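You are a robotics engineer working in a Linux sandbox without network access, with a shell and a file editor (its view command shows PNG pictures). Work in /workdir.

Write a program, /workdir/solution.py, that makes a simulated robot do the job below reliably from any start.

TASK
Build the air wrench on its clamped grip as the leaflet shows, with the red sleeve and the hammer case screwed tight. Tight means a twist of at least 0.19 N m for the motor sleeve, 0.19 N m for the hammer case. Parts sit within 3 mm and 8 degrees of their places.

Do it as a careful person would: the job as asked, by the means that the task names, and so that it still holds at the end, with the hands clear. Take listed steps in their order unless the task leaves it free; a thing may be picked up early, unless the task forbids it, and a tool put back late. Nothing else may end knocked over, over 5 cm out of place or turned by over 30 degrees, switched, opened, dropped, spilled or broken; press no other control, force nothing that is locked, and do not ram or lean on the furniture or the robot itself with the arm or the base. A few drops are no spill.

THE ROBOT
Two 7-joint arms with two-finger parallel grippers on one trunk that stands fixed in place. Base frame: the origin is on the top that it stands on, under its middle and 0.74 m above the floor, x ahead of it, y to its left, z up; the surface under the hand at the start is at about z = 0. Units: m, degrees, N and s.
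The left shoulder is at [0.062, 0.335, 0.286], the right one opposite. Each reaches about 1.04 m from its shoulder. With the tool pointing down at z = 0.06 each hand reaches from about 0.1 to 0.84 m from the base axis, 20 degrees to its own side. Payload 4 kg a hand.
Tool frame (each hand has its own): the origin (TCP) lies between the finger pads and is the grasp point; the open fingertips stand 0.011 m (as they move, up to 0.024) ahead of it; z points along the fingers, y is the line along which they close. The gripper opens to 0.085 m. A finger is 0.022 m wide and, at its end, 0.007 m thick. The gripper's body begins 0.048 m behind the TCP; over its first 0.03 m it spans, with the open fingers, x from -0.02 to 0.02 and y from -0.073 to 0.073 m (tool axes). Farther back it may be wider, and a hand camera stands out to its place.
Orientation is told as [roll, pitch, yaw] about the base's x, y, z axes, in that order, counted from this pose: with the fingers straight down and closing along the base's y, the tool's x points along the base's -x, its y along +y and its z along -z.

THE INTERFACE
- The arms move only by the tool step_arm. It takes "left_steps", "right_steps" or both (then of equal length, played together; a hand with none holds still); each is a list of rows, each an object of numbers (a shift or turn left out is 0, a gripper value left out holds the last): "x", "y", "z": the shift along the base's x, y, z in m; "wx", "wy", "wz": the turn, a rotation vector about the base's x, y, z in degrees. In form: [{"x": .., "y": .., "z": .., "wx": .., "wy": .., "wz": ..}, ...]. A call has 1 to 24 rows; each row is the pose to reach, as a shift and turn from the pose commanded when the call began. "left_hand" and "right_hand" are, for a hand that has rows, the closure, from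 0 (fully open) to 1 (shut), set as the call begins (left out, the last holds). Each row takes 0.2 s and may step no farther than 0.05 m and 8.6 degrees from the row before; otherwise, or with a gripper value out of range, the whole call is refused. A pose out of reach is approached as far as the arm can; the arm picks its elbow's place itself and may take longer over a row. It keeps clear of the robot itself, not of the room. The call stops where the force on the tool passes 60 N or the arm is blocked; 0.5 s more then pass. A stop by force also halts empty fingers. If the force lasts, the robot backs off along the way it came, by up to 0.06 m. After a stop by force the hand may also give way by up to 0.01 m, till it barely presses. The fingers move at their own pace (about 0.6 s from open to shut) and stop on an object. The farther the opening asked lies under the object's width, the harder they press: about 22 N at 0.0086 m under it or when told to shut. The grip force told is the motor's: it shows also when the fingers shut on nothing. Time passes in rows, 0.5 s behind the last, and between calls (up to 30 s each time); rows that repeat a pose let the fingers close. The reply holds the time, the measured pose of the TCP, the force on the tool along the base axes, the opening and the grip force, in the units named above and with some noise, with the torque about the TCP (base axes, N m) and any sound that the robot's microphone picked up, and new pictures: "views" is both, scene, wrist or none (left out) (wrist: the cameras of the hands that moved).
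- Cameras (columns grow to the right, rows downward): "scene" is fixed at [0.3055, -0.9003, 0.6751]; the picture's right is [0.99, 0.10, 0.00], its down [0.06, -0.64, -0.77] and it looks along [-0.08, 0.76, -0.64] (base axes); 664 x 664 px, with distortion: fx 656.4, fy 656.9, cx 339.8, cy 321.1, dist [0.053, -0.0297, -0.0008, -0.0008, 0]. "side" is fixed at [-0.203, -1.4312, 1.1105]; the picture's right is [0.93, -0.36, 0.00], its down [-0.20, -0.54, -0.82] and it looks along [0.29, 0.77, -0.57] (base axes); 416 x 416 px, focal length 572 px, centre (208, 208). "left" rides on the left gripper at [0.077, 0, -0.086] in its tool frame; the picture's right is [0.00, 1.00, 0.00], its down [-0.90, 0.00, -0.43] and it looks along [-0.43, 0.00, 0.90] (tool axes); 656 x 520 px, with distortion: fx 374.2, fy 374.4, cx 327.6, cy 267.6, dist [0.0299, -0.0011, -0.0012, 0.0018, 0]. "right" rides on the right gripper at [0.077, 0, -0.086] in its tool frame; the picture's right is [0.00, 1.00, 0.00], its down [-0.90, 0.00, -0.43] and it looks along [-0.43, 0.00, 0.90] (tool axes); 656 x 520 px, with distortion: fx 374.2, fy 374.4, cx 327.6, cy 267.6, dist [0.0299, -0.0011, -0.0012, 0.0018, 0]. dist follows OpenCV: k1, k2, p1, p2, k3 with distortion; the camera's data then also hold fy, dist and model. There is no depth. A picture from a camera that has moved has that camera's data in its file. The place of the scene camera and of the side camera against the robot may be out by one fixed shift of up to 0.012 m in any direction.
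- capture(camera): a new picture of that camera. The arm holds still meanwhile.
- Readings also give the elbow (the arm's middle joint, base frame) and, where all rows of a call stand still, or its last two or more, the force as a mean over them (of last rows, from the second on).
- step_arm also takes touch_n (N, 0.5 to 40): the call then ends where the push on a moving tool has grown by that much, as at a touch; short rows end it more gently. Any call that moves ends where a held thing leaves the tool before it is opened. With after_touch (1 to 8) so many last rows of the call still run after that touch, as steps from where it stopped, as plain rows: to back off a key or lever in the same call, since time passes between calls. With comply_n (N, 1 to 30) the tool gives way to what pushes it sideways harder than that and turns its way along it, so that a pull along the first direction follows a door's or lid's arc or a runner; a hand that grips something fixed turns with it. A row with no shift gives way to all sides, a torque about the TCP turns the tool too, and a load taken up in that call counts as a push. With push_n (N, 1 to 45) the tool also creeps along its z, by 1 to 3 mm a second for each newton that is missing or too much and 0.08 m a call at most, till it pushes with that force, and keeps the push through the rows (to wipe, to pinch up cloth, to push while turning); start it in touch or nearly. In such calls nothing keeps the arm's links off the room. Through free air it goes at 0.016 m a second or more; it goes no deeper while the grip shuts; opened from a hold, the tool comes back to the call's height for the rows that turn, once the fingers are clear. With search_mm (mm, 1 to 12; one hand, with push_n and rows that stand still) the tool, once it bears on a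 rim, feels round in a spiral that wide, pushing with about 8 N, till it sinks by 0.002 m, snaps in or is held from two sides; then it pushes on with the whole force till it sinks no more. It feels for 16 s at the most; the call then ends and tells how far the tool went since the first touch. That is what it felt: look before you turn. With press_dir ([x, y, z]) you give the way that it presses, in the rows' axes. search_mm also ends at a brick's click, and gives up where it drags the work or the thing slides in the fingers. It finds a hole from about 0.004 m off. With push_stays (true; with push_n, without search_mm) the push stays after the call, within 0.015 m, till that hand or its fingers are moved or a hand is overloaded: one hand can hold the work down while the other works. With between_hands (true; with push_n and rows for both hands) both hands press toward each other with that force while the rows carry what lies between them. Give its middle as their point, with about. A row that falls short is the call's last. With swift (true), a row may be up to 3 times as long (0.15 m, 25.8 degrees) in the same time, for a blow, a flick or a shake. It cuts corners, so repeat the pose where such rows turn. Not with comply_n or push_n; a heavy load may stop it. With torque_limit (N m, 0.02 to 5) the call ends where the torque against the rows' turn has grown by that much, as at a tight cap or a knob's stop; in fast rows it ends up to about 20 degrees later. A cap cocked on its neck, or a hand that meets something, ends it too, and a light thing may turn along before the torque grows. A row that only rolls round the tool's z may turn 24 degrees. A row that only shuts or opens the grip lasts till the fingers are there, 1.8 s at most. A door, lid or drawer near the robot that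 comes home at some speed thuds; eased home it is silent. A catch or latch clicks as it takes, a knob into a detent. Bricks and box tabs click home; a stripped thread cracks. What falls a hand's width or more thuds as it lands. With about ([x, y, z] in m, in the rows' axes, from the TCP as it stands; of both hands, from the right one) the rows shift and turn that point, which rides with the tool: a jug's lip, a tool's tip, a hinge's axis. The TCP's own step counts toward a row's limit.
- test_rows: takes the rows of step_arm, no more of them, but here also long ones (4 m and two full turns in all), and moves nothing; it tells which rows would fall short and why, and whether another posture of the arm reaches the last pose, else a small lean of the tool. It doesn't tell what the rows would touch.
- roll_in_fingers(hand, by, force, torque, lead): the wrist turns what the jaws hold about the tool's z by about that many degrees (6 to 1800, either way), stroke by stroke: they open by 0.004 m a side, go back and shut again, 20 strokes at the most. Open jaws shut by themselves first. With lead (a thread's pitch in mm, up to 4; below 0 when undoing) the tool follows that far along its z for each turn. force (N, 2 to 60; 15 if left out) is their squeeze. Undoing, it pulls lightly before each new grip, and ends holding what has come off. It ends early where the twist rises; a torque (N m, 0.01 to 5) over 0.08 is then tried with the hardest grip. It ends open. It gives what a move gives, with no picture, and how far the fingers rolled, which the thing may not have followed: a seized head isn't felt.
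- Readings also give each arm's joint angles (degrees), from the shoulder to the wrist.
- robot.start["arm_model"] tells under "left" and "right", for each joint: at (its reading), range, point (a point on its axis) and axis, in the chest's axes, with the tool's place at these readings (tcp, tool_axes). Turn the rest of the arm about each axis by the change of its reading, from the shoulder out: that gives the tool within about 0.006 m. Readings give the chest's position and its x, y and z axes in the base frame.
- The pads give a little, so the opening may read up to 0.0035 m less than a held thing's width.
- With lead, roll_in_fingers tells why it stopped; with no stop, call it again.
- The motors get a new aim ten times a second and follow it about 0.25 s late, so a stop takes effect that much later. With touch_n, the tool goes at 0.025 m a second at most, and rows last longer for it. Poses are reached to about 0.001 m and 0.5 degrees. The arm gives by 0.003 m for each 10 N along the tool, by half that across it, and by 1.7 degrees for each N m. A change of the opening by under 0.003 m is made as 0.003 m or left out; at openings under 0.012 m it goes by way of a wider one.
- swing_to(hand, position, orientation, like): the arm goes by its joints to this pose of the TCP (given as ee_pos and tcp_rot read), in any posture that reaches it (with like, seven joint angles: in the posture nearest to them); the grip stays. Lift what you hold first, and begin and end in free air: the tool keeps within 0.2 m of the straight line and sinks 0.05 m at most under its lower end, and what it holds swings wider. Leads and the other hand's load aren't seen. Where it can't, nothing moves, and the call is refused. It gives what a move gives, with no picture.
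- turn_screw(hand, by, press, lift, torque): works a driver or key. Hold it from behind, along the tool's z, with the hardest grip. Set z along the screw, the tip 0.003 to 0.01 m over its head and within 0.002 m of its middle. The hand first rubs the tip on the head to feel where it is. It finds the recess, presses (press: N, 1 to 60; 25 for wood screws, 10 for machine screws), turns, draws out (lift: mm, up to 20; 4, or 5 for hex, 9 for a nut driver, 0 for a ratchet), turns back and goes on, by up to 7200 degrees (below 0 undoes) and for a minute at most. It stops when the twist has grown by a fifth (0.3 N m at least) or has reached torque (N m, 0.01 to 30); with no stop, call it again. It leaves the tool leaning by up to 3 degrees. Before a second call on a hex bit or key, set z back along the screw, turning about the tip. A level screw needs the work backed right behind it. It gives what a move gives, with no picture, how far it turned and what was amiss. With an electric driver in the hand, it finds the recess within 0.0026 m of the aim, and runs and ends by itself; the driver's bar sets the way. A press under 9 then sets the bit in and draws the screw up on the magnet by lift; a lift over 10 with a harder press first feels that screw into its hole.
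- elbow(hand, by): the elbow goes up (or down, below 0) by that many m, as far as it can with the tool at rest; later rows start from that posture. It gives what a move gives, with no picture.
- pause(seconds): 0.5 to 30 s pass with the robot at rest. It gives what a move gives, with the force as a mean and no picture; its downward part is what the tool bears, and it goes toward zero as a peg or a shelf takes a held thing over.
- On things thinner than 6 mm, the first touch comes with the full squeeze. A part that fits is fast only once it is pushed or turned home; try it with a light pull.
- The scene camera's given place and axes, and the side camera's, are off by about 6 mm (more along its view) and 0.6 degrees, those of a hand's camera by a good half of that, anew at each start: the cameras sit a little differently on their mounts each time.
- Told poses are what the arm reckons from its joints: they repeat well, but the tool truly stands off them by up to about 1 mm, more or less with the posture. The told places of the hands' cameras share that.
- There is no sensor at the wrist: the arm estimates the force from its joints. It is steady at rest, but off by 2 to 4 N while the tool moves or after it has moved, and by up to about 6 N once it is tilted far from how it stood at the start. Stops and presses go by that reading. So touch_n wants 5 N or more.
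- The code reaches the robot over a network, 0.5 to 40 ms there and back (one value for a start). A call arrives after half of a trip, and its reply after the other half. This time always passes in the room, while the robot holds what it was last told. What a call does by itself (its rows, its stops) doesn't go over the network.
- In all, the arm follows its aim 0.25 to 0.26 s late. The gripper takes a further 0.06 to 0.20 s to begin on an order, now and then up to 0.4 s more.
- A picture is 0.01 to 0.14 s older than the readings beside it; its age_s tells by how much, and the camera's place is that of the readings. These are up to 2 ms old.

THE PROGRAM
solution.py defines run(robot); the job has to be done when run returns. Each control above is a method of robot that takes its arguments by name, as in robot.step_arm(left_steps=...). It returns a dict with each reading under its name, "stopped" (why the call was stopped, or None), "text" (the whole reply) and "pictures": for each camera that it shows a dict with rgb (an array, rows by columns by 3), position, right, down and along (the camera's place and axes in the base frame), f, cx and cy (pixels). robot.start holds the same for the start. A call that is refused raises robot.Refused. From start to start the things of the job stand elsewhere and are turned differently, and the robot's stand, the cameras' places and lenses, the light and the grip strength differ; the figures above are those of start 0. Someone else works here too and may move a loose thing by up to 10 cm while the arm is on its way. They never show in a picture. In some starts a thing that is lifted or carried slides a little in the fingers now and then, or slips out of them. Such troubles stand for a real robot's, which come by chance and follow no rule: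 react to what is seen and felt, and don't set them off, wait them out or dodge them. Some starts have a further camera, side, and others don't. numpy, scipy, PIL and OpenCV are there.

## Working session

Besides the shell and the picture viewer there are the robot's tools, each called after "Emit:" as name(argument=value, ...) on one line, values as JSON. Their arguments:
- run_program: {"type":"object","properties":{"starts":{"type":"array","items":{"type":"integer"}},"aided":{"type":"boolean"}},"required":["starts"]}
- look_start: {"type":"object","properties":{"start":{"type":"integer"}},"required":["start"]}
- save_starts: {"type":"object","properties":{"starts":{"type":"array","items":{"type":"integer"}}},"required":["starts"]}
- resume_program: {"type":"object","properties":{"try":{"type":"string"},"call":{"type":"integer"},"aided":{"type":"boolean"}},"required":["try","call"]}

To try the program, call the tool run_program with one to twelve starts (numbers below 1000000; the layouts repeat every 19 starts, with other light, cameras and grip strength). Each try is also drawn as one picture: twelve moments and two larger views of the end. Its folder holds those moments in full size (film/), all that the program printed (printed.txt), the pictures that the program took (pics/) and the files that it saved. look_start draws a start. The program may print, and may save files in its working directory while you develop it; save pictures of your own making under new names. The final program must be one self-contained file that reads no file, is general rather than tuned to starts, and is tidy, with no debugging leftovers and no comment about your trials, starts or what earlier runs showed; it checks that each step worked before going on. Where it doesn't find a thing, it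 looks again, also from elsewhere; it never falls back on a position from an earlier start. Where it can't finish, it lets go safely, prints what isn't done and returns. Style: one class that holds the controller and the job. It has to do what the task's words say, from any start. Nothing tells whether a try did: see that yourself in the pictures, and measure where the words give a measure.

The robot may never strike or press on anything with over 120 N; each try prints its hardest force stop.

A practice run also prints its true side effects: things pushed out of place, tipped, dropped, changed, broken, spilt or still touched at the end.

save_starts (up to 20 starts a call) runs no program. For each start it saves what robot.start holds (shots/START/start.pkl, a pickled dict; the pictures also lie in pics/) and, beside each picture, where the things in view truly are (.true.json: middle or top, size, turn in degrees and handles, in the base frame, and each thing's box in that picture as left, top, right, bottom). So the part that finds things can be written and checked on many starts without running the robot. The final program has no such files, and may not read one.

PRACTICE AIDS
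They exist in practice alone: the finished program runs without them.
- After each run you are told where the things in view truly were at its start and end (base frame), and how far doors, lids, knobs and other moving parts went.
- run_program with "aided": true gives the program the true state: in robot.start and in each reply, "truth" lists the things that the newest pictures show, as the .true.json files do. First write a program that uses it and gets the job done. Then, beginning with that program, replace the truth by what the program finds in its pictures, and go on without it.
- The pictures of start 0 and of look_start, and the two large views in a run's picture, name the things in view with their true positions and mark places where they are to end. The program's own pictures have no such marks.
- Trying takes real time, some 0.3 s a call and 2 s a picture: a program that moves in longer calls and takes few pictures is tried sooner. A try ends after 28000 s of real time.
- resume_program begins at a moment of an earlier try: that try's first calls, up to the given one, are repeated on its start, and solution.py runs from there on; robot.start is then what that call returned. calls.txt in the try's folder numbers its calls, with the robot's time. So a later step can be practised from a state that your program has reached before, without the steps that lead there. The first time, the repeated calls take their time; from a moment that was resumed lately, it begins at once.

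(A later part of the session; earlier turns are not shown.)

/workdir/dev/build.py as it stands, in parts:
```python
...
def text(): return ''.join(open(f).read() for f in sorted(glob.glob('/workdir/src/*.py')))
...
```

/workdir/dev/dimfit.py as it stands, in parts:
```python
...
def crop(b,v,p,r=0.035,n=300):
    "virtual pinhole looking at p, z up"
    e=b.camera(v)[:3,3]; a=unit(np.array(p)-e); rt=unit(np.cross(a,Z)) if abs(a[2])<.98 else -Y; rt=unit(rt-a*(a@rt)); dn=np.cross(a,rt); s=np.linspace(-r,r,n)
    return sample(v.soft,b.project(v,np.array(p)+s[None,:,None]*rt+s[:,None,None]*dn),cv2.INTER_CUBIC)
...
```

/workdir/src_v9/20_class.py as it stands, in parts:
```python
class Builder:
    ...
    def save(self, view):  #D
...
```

View /workdir/my/a.png

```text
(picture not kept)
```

```bash
cd /workdir; cat src/20_class.py | grep -v "#D$"
```

```text
class Builder:
    """The controller and the job. InterruptedError ends one attempt, RuntimeError the whole job."""

    def __init__(self, robot):
        self.robot, self.state = robot, robot.start
        self.arm = {hand: self.read_arm(hand) for hand in HANDS}
        self.aim = {hand: self.pose(hand) for hand in HANDS}
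        self.told = {hand: inv(self.pose(hand)) @ self.told_camera(robot.start["pictures"][hand]) for hand in HANDS}
        self.mount = dict(self.told)
        self.dazzled = None
        self.bench = -0.0006
        self.room = np.zeros(MAP_SHAPE, np.float32)
        self.wood = np.zeros(MAP_SHAPE, np.uint8)
        self.clips = np.zeros((0, 3))
        self.grip = {}
        self.parts = []
        self.steps = leaflet()
        self.held = None
        self.rest = {"left": self.station(0.4, 0.26), "right": self.station(0.4, -0.52)}
        self.parked = set()
        self.trail = None
        self.traces = {}
        self.combed = []
        self.phantoms = []
        self.dragged = 0

    # ------------------------------------------------------------ the arms

    def pose(self, hand):
        R = Rotation.from_euler("xyz", self.state[hand + "_tcp_rot"], degrees=True).as_matrix()
        return frame(self.state[hand + "_ee_pos"], R @ DOWN)

    def width(self, hand):
        return self.state[hand + "_gripper_width"]

    def joints(self, hand):
        return np.array([self.state[hand + "_joint angles"]])

    def read_arm(self, hand):
        model = self.state["arm_model"][hand]
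        arm = record(at=np.array(model["at"]), range=np.array(model["range"]), axes=unit(np.array(model["axis"])),
                     points=np.vstack([model["point"], model["tcp"]]) + self.state["chest position"],
                     tool=np.array(model["tool_axes"]).T)
        points, axes, tool = (value[0] for value in self.chain(arm, np.zeros((1, 7))))
        arm.signs, arm.upright = np.round(axes.sum(1)), tool[:3, :3]
        arm.shoulder, arm.lengths = np.r_[points[0, :2], points[1, 2]], np.diff(points[1::2, 2])
        return arm

    @staticmethod
    def chain(arm, joints):
        """The joints' places and axes and the tool's pose, for rows of joint angles."""
        R, points, axes = np.tile(np.eye(3), (len(joints), 1, 1)), [np.tile(arm.points[0], (len(joints), 1))], []
        for j, axis in enumerate(arm.axes):
            axes.append(R @ axis)
            R = R @ turn(axis, joints[:, j] - arm.at[j])
            points.append(points[-1] + R @ (arm.points[j + 1] - arm.points[j]))
        return np.stack(points, 1), np.stack(axes, 1), frame(points[-1], R @ arm.tool)

    def postures(self, hand, tools):
        """Joint angles with the elbow up for these tool poses, and the degrees left to the nearest limit."""
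        arm = self.arm[hand]
        upper, fore, wrist = arm.lengths
        reach = tools[:, :3, 3] - wrist * tools[:, :3, 2] - arm.shoulder
        length = norm(reach, axis=1)
        bend = np.arccos(np.clip((length ** 2 - upper ** 2 - fore ** 2) / (2 * upper * fore), -1, 1))
        lean = np.arccos(reach[:, 2] / length) - np.arctan2(fore * np.sin(bend), upper + fore * np.cos(bend))
        heading, lean, bend = np.degrees([np.arctan2(reach[:, 1], reach[:, 0]), lean, bend])
        M = np.swapaxes(turn(Z, heading) @ turn(Y, lean + bend), 1, 2) @ tools[:, :3, :3] @ arm.upright.T
        hand_joints = np.degrees(np.c_[np.arctan2(M[:, 1, 2], M[:, 0, 2]), np.arccos(np.clip(M[:, 2, 2], -1, 1)),
                                       np.arctan2(M[:, 2, 1], -M[:, 2, 0])])
        flipped = abs(hand_joints[:, 0]) > 110
        hand_joints[flipped] = hand_joints[flipped] * [1, -1, 1] + [180, 0, 180]
        joints = wrap(np.c_[heading, lean, 0 * lean, bend, hand_joints] * arm.signs)
        spare = np.minimum(joints - arm.range[:, 0], arm.range[:, 1] - joints) * [1, 1, 1, 2, 1, 1, 0.6]
        return joints, np.minimum(spare.min(1), bend - 20)

    def links(self, hand, joints):
        """Points along the arm from above the shoulder to the palm, for rows of joint angles."""
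        points = self.chain(self.arm[hand], joints)[0]
        return np.stack([points[:, j] + share * (points[:, j + 2] - points[:, j])
                         for j, shares in ((1, (0.4, 0.55, 0.7, 0.85)), (3, (0, 0.2, 0.4, 0.6, 0.8)),
                                           (5, (0, 0.2, 0.4, 0.6, 0.8))) for share in shares], 1)

    def distance_to(self, hand, points):
        """How far points are from the middle line of an arm as it stands."""
        arm = np.vstack([self.links(hand, self.joints(hand))[0], self.pose(hand)[:3, 3]])
        return norm(points[..., None, :] - arm, axis=-1).min(-1)

    # --------------------------------------------------------------- moving

    @staticmethod
    def between(A, B, stride):
        shift, twist = B[:3, 3] - A[:3, 3], rotvec(B[:3, :3] @ A[:3, :3].T)
        count = max(1, math.ceil(norm(shift) / stride), math.ceil(norm(twist) / 8))
        return [twisted(A, np.r_[shift, twist] * (k + 1) / count) for k in range(count)]

    def rows(self, hand, poses):
        A = self.aim[hand]
        return [dict(zip(("x", "y", "z", "wx", "wy", "wz"),
                         map(float, np.r_[T[:3, 3] - A[:3, 3], rotvec(T[:3, :3] @ A[:3, :3].T)]))) for T in poses]

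    def move(self, hand, goal, stride=0.04, opening=None, **options):
        """Goes straight to a pose, by so much a row; whether a touch ended it early."""
        poses = self.between(self.aim[hand], goal, stride)
        if opening is not None:
            options[hand + "_hand"] = float(np.clip(1 - opening / 0.085, 0, 1))
        for first in range(0, len(poses), 24):
            start, part = self.aim[hand], poses[first:first + 24]
            self.state = self.robot.step_arm(**{hand + "_steps": self.rows(hand, part)}, **options)
            if self.state["stopped"] and "on the row's line" in self.state["text"]:
                way = part[-1][:3, 3] - start[:3, 3]
                share = (self.pose(hand)[:3, 3] - start[:3, 3]) @ way / (way @ way + 1e-12)
                self.aim[hand] = shifted(part[-1], (np.clip(share, 0, 1) - 1) * way)
                self.check_hold()
                return True
            self.check_arrival(hand, part[-1])
        return False

    def check_arrival(self, hand, goal):
        """Ends the attempt if the arm fell short. One that springs back from a push may stand a little off."""
        stopped, here = self.state["stopped"], self.pose(hand)
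        off = norm(here[:3, 3] - goal[:3, 3])
        leeway = 0.008 if "out of reach" in self.state["text"] else 0.016
        short = off > leeway or norm(rotvec(here[:3, :3] @ goal[:3, :3].T)) > 3
        self.aim[hand] = here if stopped or short or off > 0.006 else goal
        self.parked.discard(hand)
        self.check_hold()
        if stopped or short:
            raise InterruptedError(f"the {hand} arm was held up")

    def check_hold(self):
        """Gives the held part up as lost when the fingers no longer stand as wide as it is."""
        held = self.held
        if held and not -min(0.005, 0.7 * held.hold.width) < self.width(held.hand) - held.hold.width < 0.0025:
            self.held, self.trail = None, apply(self.pose(held.hand) @ held.T, Z * held.sort.height / 2)
            raise InterruptedError(f"the {held.sort.name} is not in the fingers")

    def nudge(self, hand, by, **options):
        return self.move(hand, shifted(self.aim[hand], by), **options)

    def trim(self, hand, goal, within):
        """Corrects the aim till the tool reads this near to the goal across the vertical."""
        for _ in range(3):
            miss = (goal[:3, 3] - self.pose(hand)[:3, 3]) * [1, 1, 0]
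            if norm(miss) < within:
                break
            self.nudge(hand, miss)

    def swing(self, hand, goal, joints=None, splits=3):
        """Goes to a pose by the joints; a swing that is refused is made in halves."""
        joints = self.postures(hand, goal[None])[0] if joints is None else joints
        orientation = Rotation.from_matrix(goal[:3, :3] @ DOWN).as_euler("xyz", degrees=True)
        try:
            self.state = self.robot.swing_to(hand=hand, position=goal[:3, 3].tolist(),
                                             orientation=orientation.tolist(), like=joints[0].tolist())
        except self.robot.Refused:
            if not splits:
                raise
            middle = (self.joints(hand) + joints) / 2
            self.swing(hand, self.chain(self.arm[hand], middle)[2][0], middle, splits - 1)
            self.swing(hand, goal, joints, splits - 1)
        else:
            self.check_arrival(hand, goal)

    def route(self, hand, goal):
        """By how much both ends of a swing are best raised, and whether it then clears all that is known."""
        start, idle = self.aim[hand], other_than(hand)
        points = [finger_skin(self.width(hand), self.width(hand))[::3], HAND_SKIN[::2]]
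        if self.held and self.held.hand == hand:
            points.append(apply(self.held.T, self.held.sort.skin[::9]))
        heights = self.heights()
        tall = heights * (heights > 0.31)
        ceiling = np.maximum(grown(heights - tall, 0.02).clip(0.04, None) + 0.02, grown(tall, 0.004))
        drift = self.joints(hand) - self.postures(hand, start[None])[0]
        options = []
        for lifts in sorted(product((0, 0.03, 0.06, 0.1, 0.15, 0.21, 0.28), repeat=2), key=sum):
            joints, spare = self.postures(hand, shifted(np.array([start, goal]), np.outer(lifts, Z)))
            path = np.linspace(joints[0] + drift[0], joints[1], 40)
            swept = apply(self.chain(self.arm[hand], path)[2], np.vstack(points))
            fouls = (swept[..., 2] < ceiling[cells_of(swept)]).sum() + 1e6 * (spare[np.array(lifts) > 0] < 5).sum()
            if idle not in self.parked:
                fouls += 6 * (self.distance_to(idle, swept[::2, ::3]) < 0.1).sum()
            if not fouls:
                return *lifts, True
            options.append((fouls + 100 * sum(lifts), lifts))
        return *min(options)[1], False

    def hop(self, hand, goal):
        """Goes up as far as needed, and swings to above a pose."""
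        for again in (False, True):
            first, last, clear = self.route(hand, goal)
            if not first or again and not clear:
                break
            self.nudge(hand, Z * first, stride=0.025)
        self.swing(hand, shifted(goal, Z * last))

    def cross(self, hand, goal, opening=None):
        """Goes up, across and down to a pose; by way of the open bench where the direct way isn't clear."""
        if not self.route(hand, goal)[2]:
            idle_near = other_than(hand) not in self.parked
            y = 0.45 * (self.arm[hand].shoulder[1] + goal[1, 3]) / 2
            self.hop(hand, self.rest[hand] if idle_near else self.station(0.42, y, 0.38))
        self.hop(hand, goal)
        if self.aim[hand][2, 3] > goal[2, 3] + 0.002 or opening:
            self.move(hand, goal, 0.025, opening)

    def travel(self, hand, goal, opening=None):
        self.park(other_than(hand))
        self.cross(hand, goal, opening)

    @staticmethod
    def station(x, y, z=0.4, pitch=0):
        """The tool's pose that puts its camera at this place."""
        return frame([x, y, z], turn(Y, pitch) @ turn(Z, 180) @ DOWN) @ frame([-0.077, 0, 0.086])

    def park(self, hand):
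        if hand not in self.parked:
            self.cross(hand, self.rest[hand])
            self.parked.add(hand)

    def look(self, hand):
        reply = self.robot.capture(camera=hand)
        self.state = {**self.state, **reply}
        idle = other_than(hand)
        arm = self.links(idle, self.joints(idle))[0]
        view = self.make_view(reply["pictures"][hand], hand, self.pose(hand), self.width(hand),
                              np.vstack([STAND, np.c_[arm, np.full(len(arm), 0.06)]]))
        for hull in finger_hulls(self.width(idle))[1:] * (idle not in self.parked):
            self.blank(view, view.clear, apply(self.pose(idle), hull))
        return view
```

```bash
cd /workdir; cat src/40_plan.py | grep -v "#D$"; grep -n "SLEEVE" -A6 src/12_kinds.py | head -50
```

```text
    # ------------------------------------------------------------- planning

    def stack(self, hand, without=None):
        """The grip and what is built on it, as this hand sees their places."""
        grip = self.grip[hand]
        built = [step for step in self.steps if step.done and step is not without]
        return [(GRIP, grip)] + [(step.sort, grip @ step.seat) for step in built]

    def heights(self, without=None, work=None):
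        """The map of heights, without one part; work stands in for the grip and what is built on it."""
        if work is None:
            work = self.stack("left") if self.grip else []
        bodies = work + [(part.sort, part.T) for part in self.parts if part is not without]
        return np.maximum(self.room, relief(*(apply(T, body.skin) for body, T in bodies)))

    @staticmethod
    def obstacles(heights, floor=0.0):
        """The heights over a floor, with growing margins (mm) around them."""
        heights = heights * (heights > floor + 0.003)
        maps = {margin: grown(heights, margin * MM) for margin in (0, 2, 5, 10, 18)}
        return record(maps=maps, coarse=cv2.dilate(maps[18], np.ones((41, 41), np.uint8)), floor=floor)

    @staticmethod
    def leaning(degrees):
        """The cost of a tool that leans so far."""
        return np.where(degrees < 58, degrees / 15 + (degrees / 55) ** 4, np.inf)

    def crowding(self, tools, fingers, obstacles, sink=0.0):
        """How far each pose leans and how little room it leaves, coming from above; infinite where there is none.

        The floor may stop the fingers short of the pose by as much as sink.
        """
        floor = obstacles.floor - sink - MM
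        lean = np.degrees(np.arccos(np.clip(-tools[:, 2, 2], -1, 1)))
        skew = abs(tools[:, 2, 1])
        cost = np.where(skew < 0.52, self.leaning(lean) - 0.8 * tools[:, 2, 0] + 8 * skew, np.inf)
        for points, penalties in ((fingers, {0: np.inf, 2: 3, 5: 1.5, 10: 0.4}),
                                  (HAND_SKIN, {5: np.inf, 10: 2, 18: 0.7})):
            live = np.flatnonzero(np.isfinite(cost))
            placed = apply(tools[live], points)
            cells = cells_of(placed)
            for margin, penalty in penalties.items():
                under = obstacles.maps[margin][cells]
                least = np.where((under > 0) | (points is HAND_SKIN), under + 0.6 * margin * MM, floor)
                cost[live[(placed[..., 2] < least).any(1)]] += penalty
        return cost

    def strain(self, hand, tools, cost, obstacles, beside=None):
        """Adds how hard the arm reaches each pose, and one above it; infinite where it can't.

        The other hand stands at the pose beside, or else at rest.
        """
        idle = other_than(hand)
        other = self.links(idle, self.postures(idle, (self.rest[idle] if beside is None else beside)[None])[0])[0]
        other = np.vstack([other, self.arm[idle].shoulder + np.outer((-0.08, 0, 0.08), Z)])
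        cost = cost.copy()
        for height in (0.1, 0):
            live = np.isfinite(cost)
            if live.any():
                poses = shifted(tools[live], Z * height)
                joints, spare = self.postures(hand, poses)
                links = np.hstack([self.links(hand, joints), apply(poses, [[0.06, 0, -0.13]])])
                apart = norm(links[:, :, None] - other, axis=3).min((1, 2))
                low = (links[:, :10, 2] - 0.05 < obstacles.coarse[cells_of(links[:, :10])]).any(1)
                effort = (abs(joints[:, 6]) / 600 + np.maximum(0, 25 - spare) / 25
                          + np.maximum(0, 25 - abs(joints[:, 5])) / 12 + np.maximum(0, 0.18 - apart) * 40
                          + np.maximum(0, 0.14 - apart) * 200 * (beside is None))
                cost[live] += np.where((spare < 4) | (apart < 0.12) | low, np.inf, effort)
        return cost

    @staticmethod
    def way_out(tools):
        """The steepest direction in which the jaws come off a part."""
        return unit(Z - tools[..., :3, 1] * tools[..., 2:3, 1])

    def tools_for(self, part, T, grip, chosen, floor):
        """Tool poses for some grasps of a hold, with the fingertips over the floor; and which of them grip well."""
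        tip = fingertip(grip.width)
        tools = T @ frame(grip.centre, grip.R[chosen])
        along = np.clip(grip.grasps[chosen, 2] * MM + np.clip(tools[:, 2, 0] / 0.7, -1, 1) * 0.006, -0.0085, 0.0085)
        tools = tools @ frame(np.c_[along, 0 * along, 0 * along + grip.depth - tip])
        lowest = (tools[:, 2, 3] + tip * tools[:, 2, 2] - 0.011 * abs(tools[:, 2, 0])
                  - (grip.width / 2 + 0.014) * abs(tools[:, 2, 1]))
        out = self.way_out(tools)
        tools = shifted(tools, out * (np.maximum(0, floor + 0.0008 - lowest) / out[:, 2].clip(0.1))[:, None])
        centre = apply(inv(tools), apply(T, grip.centre)[None])[:, 0]
        bite = np.minimum(tip - centre[:, 2], 0.011 - abs(centre[:, 0]))
        body = np.vstack([finger_skin(grip.width + 0.006, grip.width)[::2], HAND_SKIN[HAND_SKIN[:, 2] > -0.065]])
        fouls = inside(part.sort.tubes, apply(inv(T) @ tools, body)).any(1)
        return tools, (bite > -0.0005) & ~fouls

    def picks(self, part, obstacles, holds, penalty):
        """The ways to take a part, the easiest first; penalty tells the extra cost of each pitch."""
        sort, found = part.sort, []
        poses = [part.T] + [end_for_end(sort, part.T)] * (sort.reversible and not part.sure)
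        for T, grip in product(poses, holds):
            extra = penalty(abs(grip.grasps[:, 1])) + abs(grip.grasps[:, 2]) / 6
            chosen = np.flatnonzero(np.isfinite(extra) & (T[2, :3] @ grip.R[..., 2].T < -0.54)
                                    & (abs(T[2, :3] @ grip.R[..., 1].T) < 0.52))
            if not len(chosen):
                continue
            tools, sound = self.tools_for(part, T, grip, chosen, points_of(part)[:, 2].min())
            openings = np.clip(grip.width + np.array([0.013, 0.008, 0.0045]), 0.013, 0.085)
            costs = np.array([self.crowding(tools, finger_skin(opening, grip.width), obstacles) + tightness
                              for opening, tightness in zip(openings, (0, 0.8, 2))])
            overhang = norm((apply(T, grip.centre) - middle_of(part))[:2]) / 0.008
            base = np.where(sound, costs.min(0) + extra[chosen] + overhang, np.inf)
            for hand in HANDS:
                cost = self.strain(hand, tools, base, obstacles) + self.reluctance(hand)
                for failed_hand, R in part.failures:
                    cost += 4 * (failed_hand == hand) * (np.einsum("nij,ij->n", tools[:, :3, :3], R) > 2.8)
                found += [record(hand=hand, T=inv(tools[k]) @ T, offset=inv(part.T) @ tools[k], hold=grip,
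                                 grasp=grip.grasps[chosen[k]], opening=openings[costs[:, k].argmin()],
                                 cost=cost[k], sure=part.sure, target=None) for k in np.flatnonzero(np.isfinite(cost))]
        return sorted(found, key=lambda pick: pick.cost)

    def best_seat(self, held, step, obstacles):
        """Of the turns in which a held part may go in, the easiest: its cost and the turn."""
        turns = spin(np.arange(0, 360, step.sort.period or 10))
        local = shifted(step.seat, Z * (step.free - step.seat[2, 3])) @ turns @ inv(held.T)
        across = np.degrees(np.arccos(np.clip(abs(local[:, 0, 1]), 0, 1)))
        fits = (across < step.across + 3) & (norm(local[:, :2, 3], axis=1) >= step.outside)
        tools = self.grip[held.hand] @ local
        width = held.hold.width
        cost = self.crowding(tools, finger_skin(width + 0.008, width), obstacles) + across / 30 * (step.across < 90)
        cost = self.strain(held.hand, tools, np.where(fits, cost, np.inf), obstacles)
        return cost.min(), turns[cost.argmin()]

    def direct_pick(self, part, step, scene):
        """The easiest pick from which the part can go straight in, if there is one."""
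        seats, best = {}, record(cost=np.inf)
        for pick in self.picks(part, scene.bench, step.sort.holds[:1],
                               lambda pitch: np.where(np.isin(pitch, step.pitches), 0, np.inf)):
            if pick.cost < best.cost and not (step.lead and pick.grasp[2]):
                key = pick.hand, pick.grasp[0] % (step.sort.period or 10), *pick.grasp[1:]
                if key not in seats:
                    seats[key] = self.best_seat(pick, step, scene.grip)[0]
                pick.cost += seats[key]
                best = min(best, pick, key=lambda option: option.cost)
        return best if np.isfinite(best.cost) else None

    def free_places(self, held, sort, way, obstacles):
        """Poses in which a held part can be set down on the open bench, the easiest first.

        A squat part that is held at a slant may be let go a little over the bench.
        """
        hand, width = held.hand, held.hold.width
        room = cv2.distanceTransform((obstacles.maps[0] == 0).astype(np.uint8), cv2.DIST_L2, 3) * CELL
        spots = np.mgrid[0.12:0.56:0.02, -0.46:0.47:0.02].reshape(2, -1).T
        room = room[cells_of(spots)] - norm(apply(way.T, sort.skin)[:, :2], axis=1).max()
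        reach, to_work = (norm(spots - point[:2], axis=1) for point in (self.arm[hand].shoulder, self.grip[hand][:, 3]))
        merit = (30 * np.minimum(room, 0.07) - 6 * np.maximum(abs(reach - 0.42), 0.08) - 3 * abs(to_work - 0.17)
                 - 10 * np.maximum(0, 0.24 - spots[:, 0]))
        merit[(room < 0.012) | (to_work < 0.11)] = -np.inf
        rolled = way.T @ spin(np.arange(0, 360, 360 if way.ring else 5 if sort.rolls else 90))
        skews = abs((rolled @ inv(held.T))[:, 2, 1])
        rolled = rolled[skews < skews.min() + 0.02]
        rolled = shifted(rolled, -np.outer(apply(rolled, sort.skin)[..., 2].min(1), Z))
        poses, merits = [], []
        while len(merits) < 8 and np.isfinite(merit.max()):
            spot = spots[merit.argmax()]
            poses.append(np.vstack([frame([*spot, self.bench]) @ spin(yaw) @ rolled for yaw in range(0, 360, 20)]))
            merits.append(np.full(len(poses[-1]), merit.max()))
            merit[norm(spots - spot, axis=1) < 0.07] = -np.inf
        if not poses:
            return []
        poses = np.vstack(poses)
        tools = poses @ inv(held.T)
        sink = 0.009 * (bool(way.ring) and sort.height < 1.5 * sort.radius)
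        cost = self.crowding(tools, finger_skin(min(0.085, width + 0.008), width), obstacles, sink)
        cost = self.strain(hand, tools, cost - np.concatenate(merits), obstacles)
        return [loose_part(sort, poses[k], laid_out=True, sure=held.sure)
                for k in np.argsort(cost) if np.isfinite(cost[k])]

    @staticmethod
    def stations(sort):
        """The ways in which a part is set down, from the nearest to its seat to the farthest."""
        return [min(ways, key=lambda way: way.tilt) for tilt in (0, 90, 180)
                for ways in [[way for way in sort.ways if abs(way.tilt - tilt) < 30]] if ways]

    def transfer(self, part, way, scene, sequel):
        """A pick that takes a part to rest in this way on the open bench, where its sequel is easiest."""
        tried = set()
        for pick in self.picks(part, scene.bench, part.sort.holds, lambda pitch: self.leaning(abs(pitch - way.tilt))):
            key = pick.hand, pick.hold.identity, pick.grasp[1]
            if len(tried) < 8 and key not in tried:
                tried.add(key)
                least = np.inf
                for rank, target in enumerate(self.free_places(pick, part.sort, way, scene.open)[:40:5]):
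                    following = sequel(target) if least > 3 + 0.3 * rank else None
                    if following and following.cost + 0.3 * rank < least:
                        least, pick.target = following.cost + 0.3 * rank, target
                if pick.target:
                    return pick
        return None

    def plan(self, part, step, scene, stops):
        """A pick after which the part goes in with so many stops on the bench; its target is the first stop."""
        if not stops:
            return self.direct_pick(part, step, scene)
        later = record(bench=scene.open, open=scene.open, grip=scene.grip)
        return self.transfer(part, self.stations(part.sort)[stops - 1], scene,
                             lambda target: self.plan(target, step, later, stops - 1))

    def scene_for(self, part):
        heights = self.heights(part)
        return record(bench=self.obstacles(heights, points_of(part)[:, 2].min()),
                      open=self.obstacles(heights, self.bench),
                      grip=self.obstacles(self.heights(part, self.stack("left")[:1]) * self.off_axis()))

    def off_axis(self):
        """The map's cells that the work doesn't cover."""
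        return 1 - around(self.grip["left"][:3, 3], 0.033)

    def best_plan(self, part, step):
        """The plan with the fewest stops, unless one more stop is much easier."""
        scene, best = self.scene_for(part), None
        easy = (0, 7 if step.pitches == (0,) else 12, 15, 18)
        for stops in range(len(self.stations(part.sort)) + 1):
            if best and (best.cost < easy[stops] or part.laid_out and len(part.failures) < 2):
                break
            pick = self.plan(part, step, scene, stops)
            if pick:
                pick.cost += 3 * stops
                best = pick if not best or pick.cost < best.cost else best
        return best

    def clearing(self, part):
        """A pick that takes a part out of the way, if there is one."""
        scene = self.scene_for(part)
        picks = (self.transfer(part, way, scene, lambda _: record(cost=0)) for way in self.stations(part.sort))
        return next(filter(None, picks), None)

    def raking(self, part):
        """The easiest stroke by which the shut fingertips draw a low part out into the open, if there is one."""
        points, scene, fingers = points_of(part)[::5], self.scene_for(part), finger_skin(0, 0)
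        leans = np.vstack([turn(Y, (0, -6, 6, -20, 20)), turn(X, (-12, 12, -28, 28))])
        spots = apply(part.T, np.outer((0.5, 0.2, 0.8), Z * part.sort.height))
        tools = np.vstack([frame(spot, turn(Z, yaw) @ leans @ DOWN) @ frame(edge - Z * fingertip(0))
                           for spot in spots for yaw in range(0, 360, 15)
                           for edge in (X * 0.01, -X * 0.01, Y * 0.006, -Y * 0.006)])
        start = self.crowding(tools, fingers, scene.bench) + np.repeat((0, 1, 1), len(tools) // 3)
        strokes = []
        for hand in HANDS:
            reach = self.strain(hand, tools, start, scene.bench)
            best = np.argsort(reach)[:30]
            for way in turn(Z, np.arange(0, 360, 20)) @ (X * 0.05):
                path = np.outer(np.linspace(0.1, 1, 7), way)
                cost = (reach[best] + 60 * (scene.bench.maps[0][cells_of(points + path[:, None])] > 0).mean()
                        + 8 * (scene.open.maps[18][cells_of(points + way)] > 0).mean()
                        + np.mean([self.crowding(shifted(tools[best], by), fingers, scene.bench) for by in path], 0))
                strokes.append(record(hand=hand, tool=tools[best[cost.argmin()]], way=way, cost=cost.min()))
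        return min((stroke for stroke in strokes if stroke.cost < 40), key=lambda stroke: stroke.cost, default=None)

98:SLEEVE = kind(
99-    "sleeve", [tube(30, 0, 82, 27)], [ring(r, z) for z in (0, 82) for r in (29.95, 27.4)],
100-    [lying("red"), standing("red", 82, 30, 26), standing("red", 82, 30, 26, 180)],
101-    [hold(60, 60, 9), hold(60, 41, 7)], usual=2, reversible=True)
102-CAGE = kind(
103-    "cage", [tube(21.95, 0, 22, 6), tube(21.95, 22, 43.6, 9.45)],
104-    [ring(21.9, 43.5), ring(21.9, 0.3), ring(9.45, 43.6), ring(5.9, 22), ring(6.5, 0)]
--
134:KINDS = (SLEEVE, BRONZE, CASE, ROTOR, CYLINDER, CAGE, ALLOY, ANVIL, BEARING, BUSH, VANE, SPRING, PIN)
135-
136-# Materials by their colour against the bench: log(red / green), log(blue / green).
137-MATERIALS = {"bench": (0.0, 0.0), "grey": (0.19, 0.14), "blue": (0.02, 0.3), "brass": (0.42, -0.52),
138-             "wood": (0.42, -0.25), "brown": (0.66, -0.22), "red": (0.7, 0.02), "wall": (0.42, 0.15)}
```

```bash
cd /workdir; python3 - <<'EOF'
from PIL import Image, ImageDraw
import numpy as np
W=Image.new('RGB',(1600,1200))
items=[('516',(230,160,430,380)),('672',(225,330-160,425,550-160)),('525',(195,280,465,510)),('627',(195,290,465,510)),('664',(170,170,490,490)),('484',(190,170,460,340)),('653',(190,0,450,200)),('636',(220,150,440,300)),('475',(240,130,420,260)),('470',(370,40,520,210))]
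for i,(n,box) in enumerate(items):
    im=Image.open(f'runs/028_start5010/pics/{n}_left.png').convert('RGB').crop(box)
    a=np.asarray(im).astype(float); a=(255*(a/255)**0.7).astype('uint8'); im=Image.fromarray(a)
    s=400/max(im.size); im=im.resize((int(im.size[0]*s),int(im.size[1]*s)),Image.BICUBIC); ImageDraw.Draw(im).text((4,4),n,fill='yellow'); W.paste(im,((i%4)*400,(i//4)*400))
W.save('my/a.png')
EOF
cat src/30_vision.py | grep -v "#D$"; cat dev/rv.py; sed -n 1,45p src/12_kinds.py
```

```text
    # -------------------------------------------------------------- pictures

    def make_view(self, picture, hand, tool, width, balls=()):
        """A picture with its lens, the hand's pose, and a mask of what the robot doesn't cover."""
        view = record(hand=hand, tool=tool, width=width, edges=None, labels=None,
                      soft=cv2.GaussianBlur(np.ascontiguousarray(picture["rgb"]), (0, 0), 0.6),
                      focal=np.array([picture["f"], picture.get("fy", picture["f"])]),
                      centre=np.array([picture["cx"], picture["cy"]]),
                      dist=np.array(picture.get("dist", np.zeros(5))))
        view.free = np.ones(view.soft.shape[:2], np.uint8)
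        for hull in finger_hulls(width):
            self.blank(view, view.free, apply(tool, hull))
        view.free = cv2.erode(view.free, np.ones((7, 7), np.uint8), borderValue=0)
        view.clear = view.free.copy()
        sphere = unit(np.array(list(product((-1, 0, 1), repeat=3))))
        camera = self.camera(view)
        for ball in balls:
            if (ball[:3] - camera[:3, 3]) @ camera[:3, 2] > 2 * ball[3]:
                self.blank(view, view.clear, ball[:3] + 1.1 * ball[3] * sphere)
        return view

    def blank(self, view, mask, points):
        outline = self.project(view, points).clip(-3000, 3000).astype(np.int32)
        cv2.fillConvexPoly(mask, cv2.convexHull(outline), 0)

    @staticmethod
    def told_camera(picture):
        u, _, vt = np.linalg.svd(np.c_[picture["right"], picture["down"], picture["along"]])
        return frame(picture["position"], u @ vt)

    def camera(self, view):
        return view.tool @ self.mount[view.hand]

    def project(self, view, points):
        seen = apply(inv(self.camera(view)), points)
        depth = np.maximum(seen[..., 2], 1e-3)
        x, y = seen[..., 0] / depth, seen[..., 1] / depth
        k1, k2, p1, p2, k3 = view.dist
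        r = np.minimum(x * x + y * y, 3)
        gain = 1 + r * (k1 + r * (k2 + r * k3))
        return np.stack([x * gain + 2 * p1 * x * y + p2 * (r + 2 * x * x),
                         y * gain + p1 * (r + 2 * y * y) + 2 * p2 * x * y], -1) * view.focal + view.centre

    def in_sight(self, view, points, screens):
        """Which points none of these bodies hides from the camera."""
        eye, seen = self.camera(view)[:3, 3], np.ones(len(points), bool)
        for body, T in screens:
            seen &= ~hidden(body.tubes, apply(inv(T), points), apply(inv(T), eye))
        return seen

    def outline(self, view, body, T, screens=()):
        """The edges of a body that a view shows: points, pixels and normals in the picture."""
        eye = apply(inv(T), self.camera(view)[:3, 3])
        samples = np.vstack([body.edges] + [flanks(side, eye) for side in body.sides])
        samples = samples[~hidden(body.tubes, samples[:, :3], eye)]
        points = apply(T, samples[:, :3])
        uv = self.project(view, points)
        tangent = self.project(view, points + 1e-4 * samples[:, 3:] @ T[:3, :3].T) - uv
        keep = norm(tangent, axis=1) > (0.25 * np.median(norm(tangent, axis=1)) if len(uv) else 0)
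        if len(uv) and body not in PADS:
            keep &= sample(view.clear, uv[None], cv2.INTER_NEAREST)[0] > 0
        keep &= self.in_sight(view, points, screens)
        return points[keep], uv[keep], unit(tangent[keep])[:, ::-1] * [1, -1]

    @staticmethod
    def find_edges(view, uv, normal, reach):
        """Offset (pixels) along each normal to the nearest clear edge, and how clear it is."""
        steps = np.arange(-reach - 1, reach + 1.01, 0.5)
        across = uv[:, None] + steps[None, :, None] * normal[:, None]
        aside = (normal[:, ::-1] * [1, -1])[:, None]
        profile = sum(sample(view.soft, across + k * aside).astype(np.float32) for k in (-1, 0, 1)) / 3
        slope = norm(profile[:, 2:] - profile[:, :-2], axis=2)
        contrast = slope / (profile[:, 1:-1].mean(2) + 25)
        steps = steps[1:-1]
        peak = (slope[:, 1:-1] >= slope[:, 2:]) & (slope[:, 1:-1] > slope[:, :-2])
        merit = peak * np.sqrt(contrast[:, 1:-1]) * np.exp(-(steps[1:-1] / reach) ** 2)
        row, best = np.arange(len(uv)), merit.argmax(1) + 1
        a, b, c = (slope[row, best + k] for k in (-1, 0, 1))
        found = merit.max(1) > 0
        offset = steps[best] + 0.25 * (a - c) / np.minimum(a - 2 * b + c, -1e-6)
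        return offset * found, np.clip(contrast[row, best] / 0.1 - 0.15, 0, 1) * found

    @staticmethod
    def edge_maps(view):
        """Edge strength in eight directions, less the local clutter."""
        if view.edges is None:
            dx, dy = (cv2.Sobel(view.soft, cv2.CV_32F, *order, scale=0.125) for order in ((1, 0), (0, 1)))
            level = view.soft.mean(2, dtype=np.float32) + 25
            maps = []
            for a in np.arange(8) * np.pi / 8:
                c, s = math.cos(a), math.sin(a)
                net = (norm(dx * c + dy * s, axis=2) - 0.8 * norm(dy * c - dx * s, axis=2)) / level
                strength = cv2.GaussianBlur(np.sqrt(np.clip(net / 0.16 - 0.08, 0, 1)), (0, 0), 0.7)
                maps.append(((strength - 0.7 * cv2.blur(strength, (13, 13))) * 127).astype(np.int8))
            view.edges = np.array(maps)
        return view.edges

    def edge_votes(self, view, uv, normal):
        """Summed edge strength for an outline at many trial places (uv: trials x points x 2)."""
        maps = self.edge_maps(view)
        way = np.round(np.arctan2(normal[:, 1], normal[:, 0]) / np.pi * 8).astype(int) % 8
        column = np.round(uv[..., 0]).astype(int).clip(0, maps.shape[2] - 1)
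        row = np.round(uv[..., 1]).astype(int).clip(0, maps.shape[1] - 1)
        return maps[way, row, column].sum(-1) / 127

    def find_pads(self, hand, views):
        """Shifts a camera's mount till the light faces of both pads stand where all of its views show them."""
        level = np.mean([np.log(view.soft.mean(2, dtype=np.float32) + 5) for view in views], 0)
        view, told, shifts, trials = views[0], self.told[hand], pixel_shifts(45), []
        depth = apply(inv(told), PADS[0].light)[:, 2].mean()
        for ahead in np.arange(-14, 15) * MM:
            self.mount[hand], votes = told @ frame(Z * ahead), 0
            for pad in PADS:
                light, dark = (sample(level, self.project(view, apply(view.tool, spots)) + shifts)
                               for spots in (pad.light, pad.dark))
                votes += cv2.dilate((light.mean(1) - dark.mean(1) - light.std(1)).reshape(91, 91), np.ones((3, 3)))
            trials.append((votes.max(), *(shifts[votes.argmax(), 0] / view.focal * (ahead - depth)), ahead))
        self.mount[hand] = told @ frame(max(trials)[1:])

    def edge_rows(self, view, body, T, reach, screens=(), span=0):
        """Linearised edge offsets by a twist of the body (base axes) and of the camera's mount."""
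        points, uv, normal = self.outline(view, body, T, screens)
        if len(uv) < 4:
            return np.zeros((0, 6)), np.zeros((0, 6)), np.zeros(0), np.zeros(0)
        shifts = pixel_shifts(span)
        shift = shifts[self.edge_votes(view, uv + shifts, normal).argmax() if span else 0, 0]
        offset, weight = self.find_edges(view, uv + shift, normal, reach)
        camera = self.camera(view)
        seen = apply(inv(camera), points)
        gain = normal * view.focal / seen[:, 2:]
        gain = np.c_[gain, -(gain * seen[:, :2]).sum(1) / seen[:, 2]]
        world = gain @ camera[:3, :3].T
        by_body = np.c_[world, np.cross(points - T[:3, 3], world) * np.pi / 180]
        by_mount = -np.c_[gain, np.cross(seen, gain) * np.pi / 180]
        return by_body, by_mount, offset + normal @ shift, weight

    def fit_mount(self, hand, views, grip):
        """Fits the camera's mount to its own finger pads and to the grip seen at several rolls."""
        spread = np.r_[0.01, 0.01, 0.003, 0.2, 0.2, 5, [0.004] * 3, [0.5] * 3, [0.0001] * 3 * len(views)]
        state = np.zeros(len(spread))
        rounds = [(reach, 0, 0.0) for reach in (3, 3, 2, 2)]
        rounds += [(reach, span, 0.2) for reach, span in ((3, 22), (3, 5), (3, 0), (2, 0), (2, 0),
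                                                          (1.5, 0), (1.5, 0), (1.5, 0))]
        for reach, span, trust in rounds:
            blocks = []
            for k, view in enumerate(views):
                for pad in PADS:
                    _, by_mount, offset, weight = self.edge_rows(view, pad, view.tool, reach)
                    J = np.zeros((len(offset), len(state)))
                    J[:, 6:12] = by_mount
                    blocks.append((J, offset, weight))
                if trust:
                    own = slice(12 + 3 * k, 15 + 3 * k)
                    by_body, by_mount, offset, weight = self.edge_rows(
                        view, GRIP, shifted(grip, (state * spread)[own]), reach, span=span)
                    J = np.zeros((len(offset), len(state)))
                    J[:, :6], J[:, 6:12], J[:, own] = by_body, by_mount, by_body[:, :3]
                    blocks.append((J, offset, weight * trust))
            J, offset, weight = (np.concatenate(column) for column in zip(*blocks))
            step = robust_step(J * spread, offset, weight, state, 0.3 * reach + 0.5 * span)
            state += step
            grip = twisted(grip, (step * spread)[:6])
            self.mount[hand] = self.mount[hand] @ twisted(np.eye(4), (step * spread)[6:12])
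        return grip, np.median(abs(offset[weight > 0.05]))

    def fit(self, body, T, views, spread, reaches=(3, 2, 2, 1.5, 1.5), axes=np.eye(3), screens=()):
        """Moves a body till its edges lie on those of the pictures; spread bounds the six freedoms."""
        basis = np.kron(np.eye(2), axes) * spread
        state = np.zeros(6)
        for reach in reaches:
            rows = [self.edge_rows(view, body, T, reach, screens) for view in views]
            J, _, offset, weight = (np.concatenate(column) for column in zip(*rows))
            step = robust_step(J @ basis, offset, weight, state, 0.3 * reach)
            state += step
            T = twisted(T, basis @ step)
        match = weight * np.exp(-(offset - J @ basis @ step) ** 2)
        return T, match.sum() / (len(match) + 3)

    def align(self, body, T, views, span, pitch, screens=()):
        """Tries the body on a grid of level shifts; the best place and its score."""
        steps = np.arange(-round(span / pitch), round(span / pitch) + 1) * pitch
        shifts = np.stack(np.meshgrid(steps, steps, 0), -1).reshape(-1, 3)
        votes, count = np.zeros(len(shifts)), 10
        for view in views:
            points, uv, normal = self.outline(view, body, T, screens)
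            if len(uv):
                middle = points.mean(0)
                moved = self.project(view, middle + shifts) - self.project(view, middle)
                votes += self.edge_votes(view, uv + moved[:, None], normal)
                count += len(uv)
        return shifted(T, shifts[votes.argmax()]), votes.max() / count

    def score(self, body, T, views, screens=()):
        """How well the pictures' edges bear out a body at this pose."""
        return self.align(body, T, views, 0, 1, screens)[1]

from dimfit import *
KN={k.name:k for k in KINDS}
def load(run,st,ns=None):
    out={}
    with open(f'/workdir/runs/{run:03d}_start{st}/views.pkl','rb') as f:
        while True:
            try: d=pickle.load(f)
            except Exception: break
            if ns is None or d['n'] in ns: out[d['n']]=d
    return out
def view(d):
    b=mk(); b.mount=d['mount']; b.grip=d['grip']; b.bench=d['bench']; rgb=cv2.imdecode(d['jpg'],1)
    v=b.make_view(dict(rgb=rgb,f=d['focal'][0],fy=d['focal'][1],cx=d['centre'][0],cy=d['centre'][1],dist=d['dist']),d['hand'],d['tool'],d['width'],STAND); v.soft=rgb
    return b,v
def part(d,name,near=None):
    c=[p for p in d['parts'] if p[0]==name]; return min(c,key=lambda p:norm(p[2][:3,3]-d['tool'][:3,3]))
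if __name__=='__main__':
    run,st=int(sys.argv[1]),int(sys.argv[2]); ns=list(map(int,sys.argv[3:])); D=load(run,st,ns)
    grid([view(D[n])[1].soft for n in ns],n=3 if len(ns)!=4 else 2,s=1 if len(ns)<5 else .8)
def seen_views(run,st,name,key='seen'):
    L=open(f'/workdir/runs/{run:03d}_start{st}/log.txt').read().split('\n'); ns=[int(L[k-1].split()[-1]) for k,l in enumerate(L) if f'  {key} {name}' in l]
    return list(load(run,st,ns).values())
def bake(d):
    b,v=view(d); v.tool0=v.tool; v.tool=v.tool@d['mount'][d['hand']]@inv(N0); return v
def notches(z):
    edges = []
    for side in (-1, 1):
        edges += [line((22.3 * side, y, z), (25.3 * side, y, z), 5) for y in (-2.35, 2.35)]
        edges.append(line((21.6 * side, -1.8, z), (21.6 * side, 1.8, z), 5))
    return edges


def slots(z):
    pair = np.vstack([line((9, y, z), (18, y, z), 6) for y in (-2.2, 2.2)])
    return [np.c_[pair[:, :3] @ R.T, pair[:, 3:] @ R.T] for R in turn(Z, np.arange(0, 360, 60))]


def lugs(z):
    """The outline of the anvil's hub with its two round lugs."""
    hub, lug = ring(12.7, z), ring(6.8, z, 13.6)
    lug = lug[lug[:, 0] > 0.0126]
    return [hub[abs(hub[:, 0]) < 0.0102], lug, lug * [-1, 1, 1, -1, 1, 1]]


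def block(x, y, bottom, top):
    """The twelve edges of a box, given by its least and greatest x and y."""
    edges = [line((a, b, bottom), (a, b, top)) for a in x for b in y]
    for z in (bottom, top):
        edges += [line((x[0], b, z), (x[1], b, z), 6) for b in y]
        edges += [line((a, y[0], z), (a, y[1], z), 4) for a in x]
    return edges


def standing(material, level, outer, inner=0, tilt=0):
    """A way to stand, and the coloured ring (its level and radii) that gives it away from above."""
    return record(material=material, tilt=tilt, R=turn(Y, tilt), level=level * MM, ring=(outer, inner))


def lying(material, tilt=90, roll=90):
    """A way to lie or lean, by the angle of the part's axis from the vertical."""
    return record(material=material, tilt=tilt, R=turn(Y, tilt) @ turn(Z, roll), level=None, ring=None)


def hold(width, level, depth, azimuths=range(0, 360, 10), sides=(0, -8, 8), endwise=False):
    """A place to grip a part: its width and level there, and how far the fingertips pass that.

    It lists the grasps by azimuth, by pitch (the tool's angle to the part's axis) and by the shift along the pads.
    """
    pitches = (90,) if endwise else (0, 15, 30, 35, 40, 45, 50, 55, 65, 75, 90, 105, 120, 130, 135, 145, 165, 180)
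```

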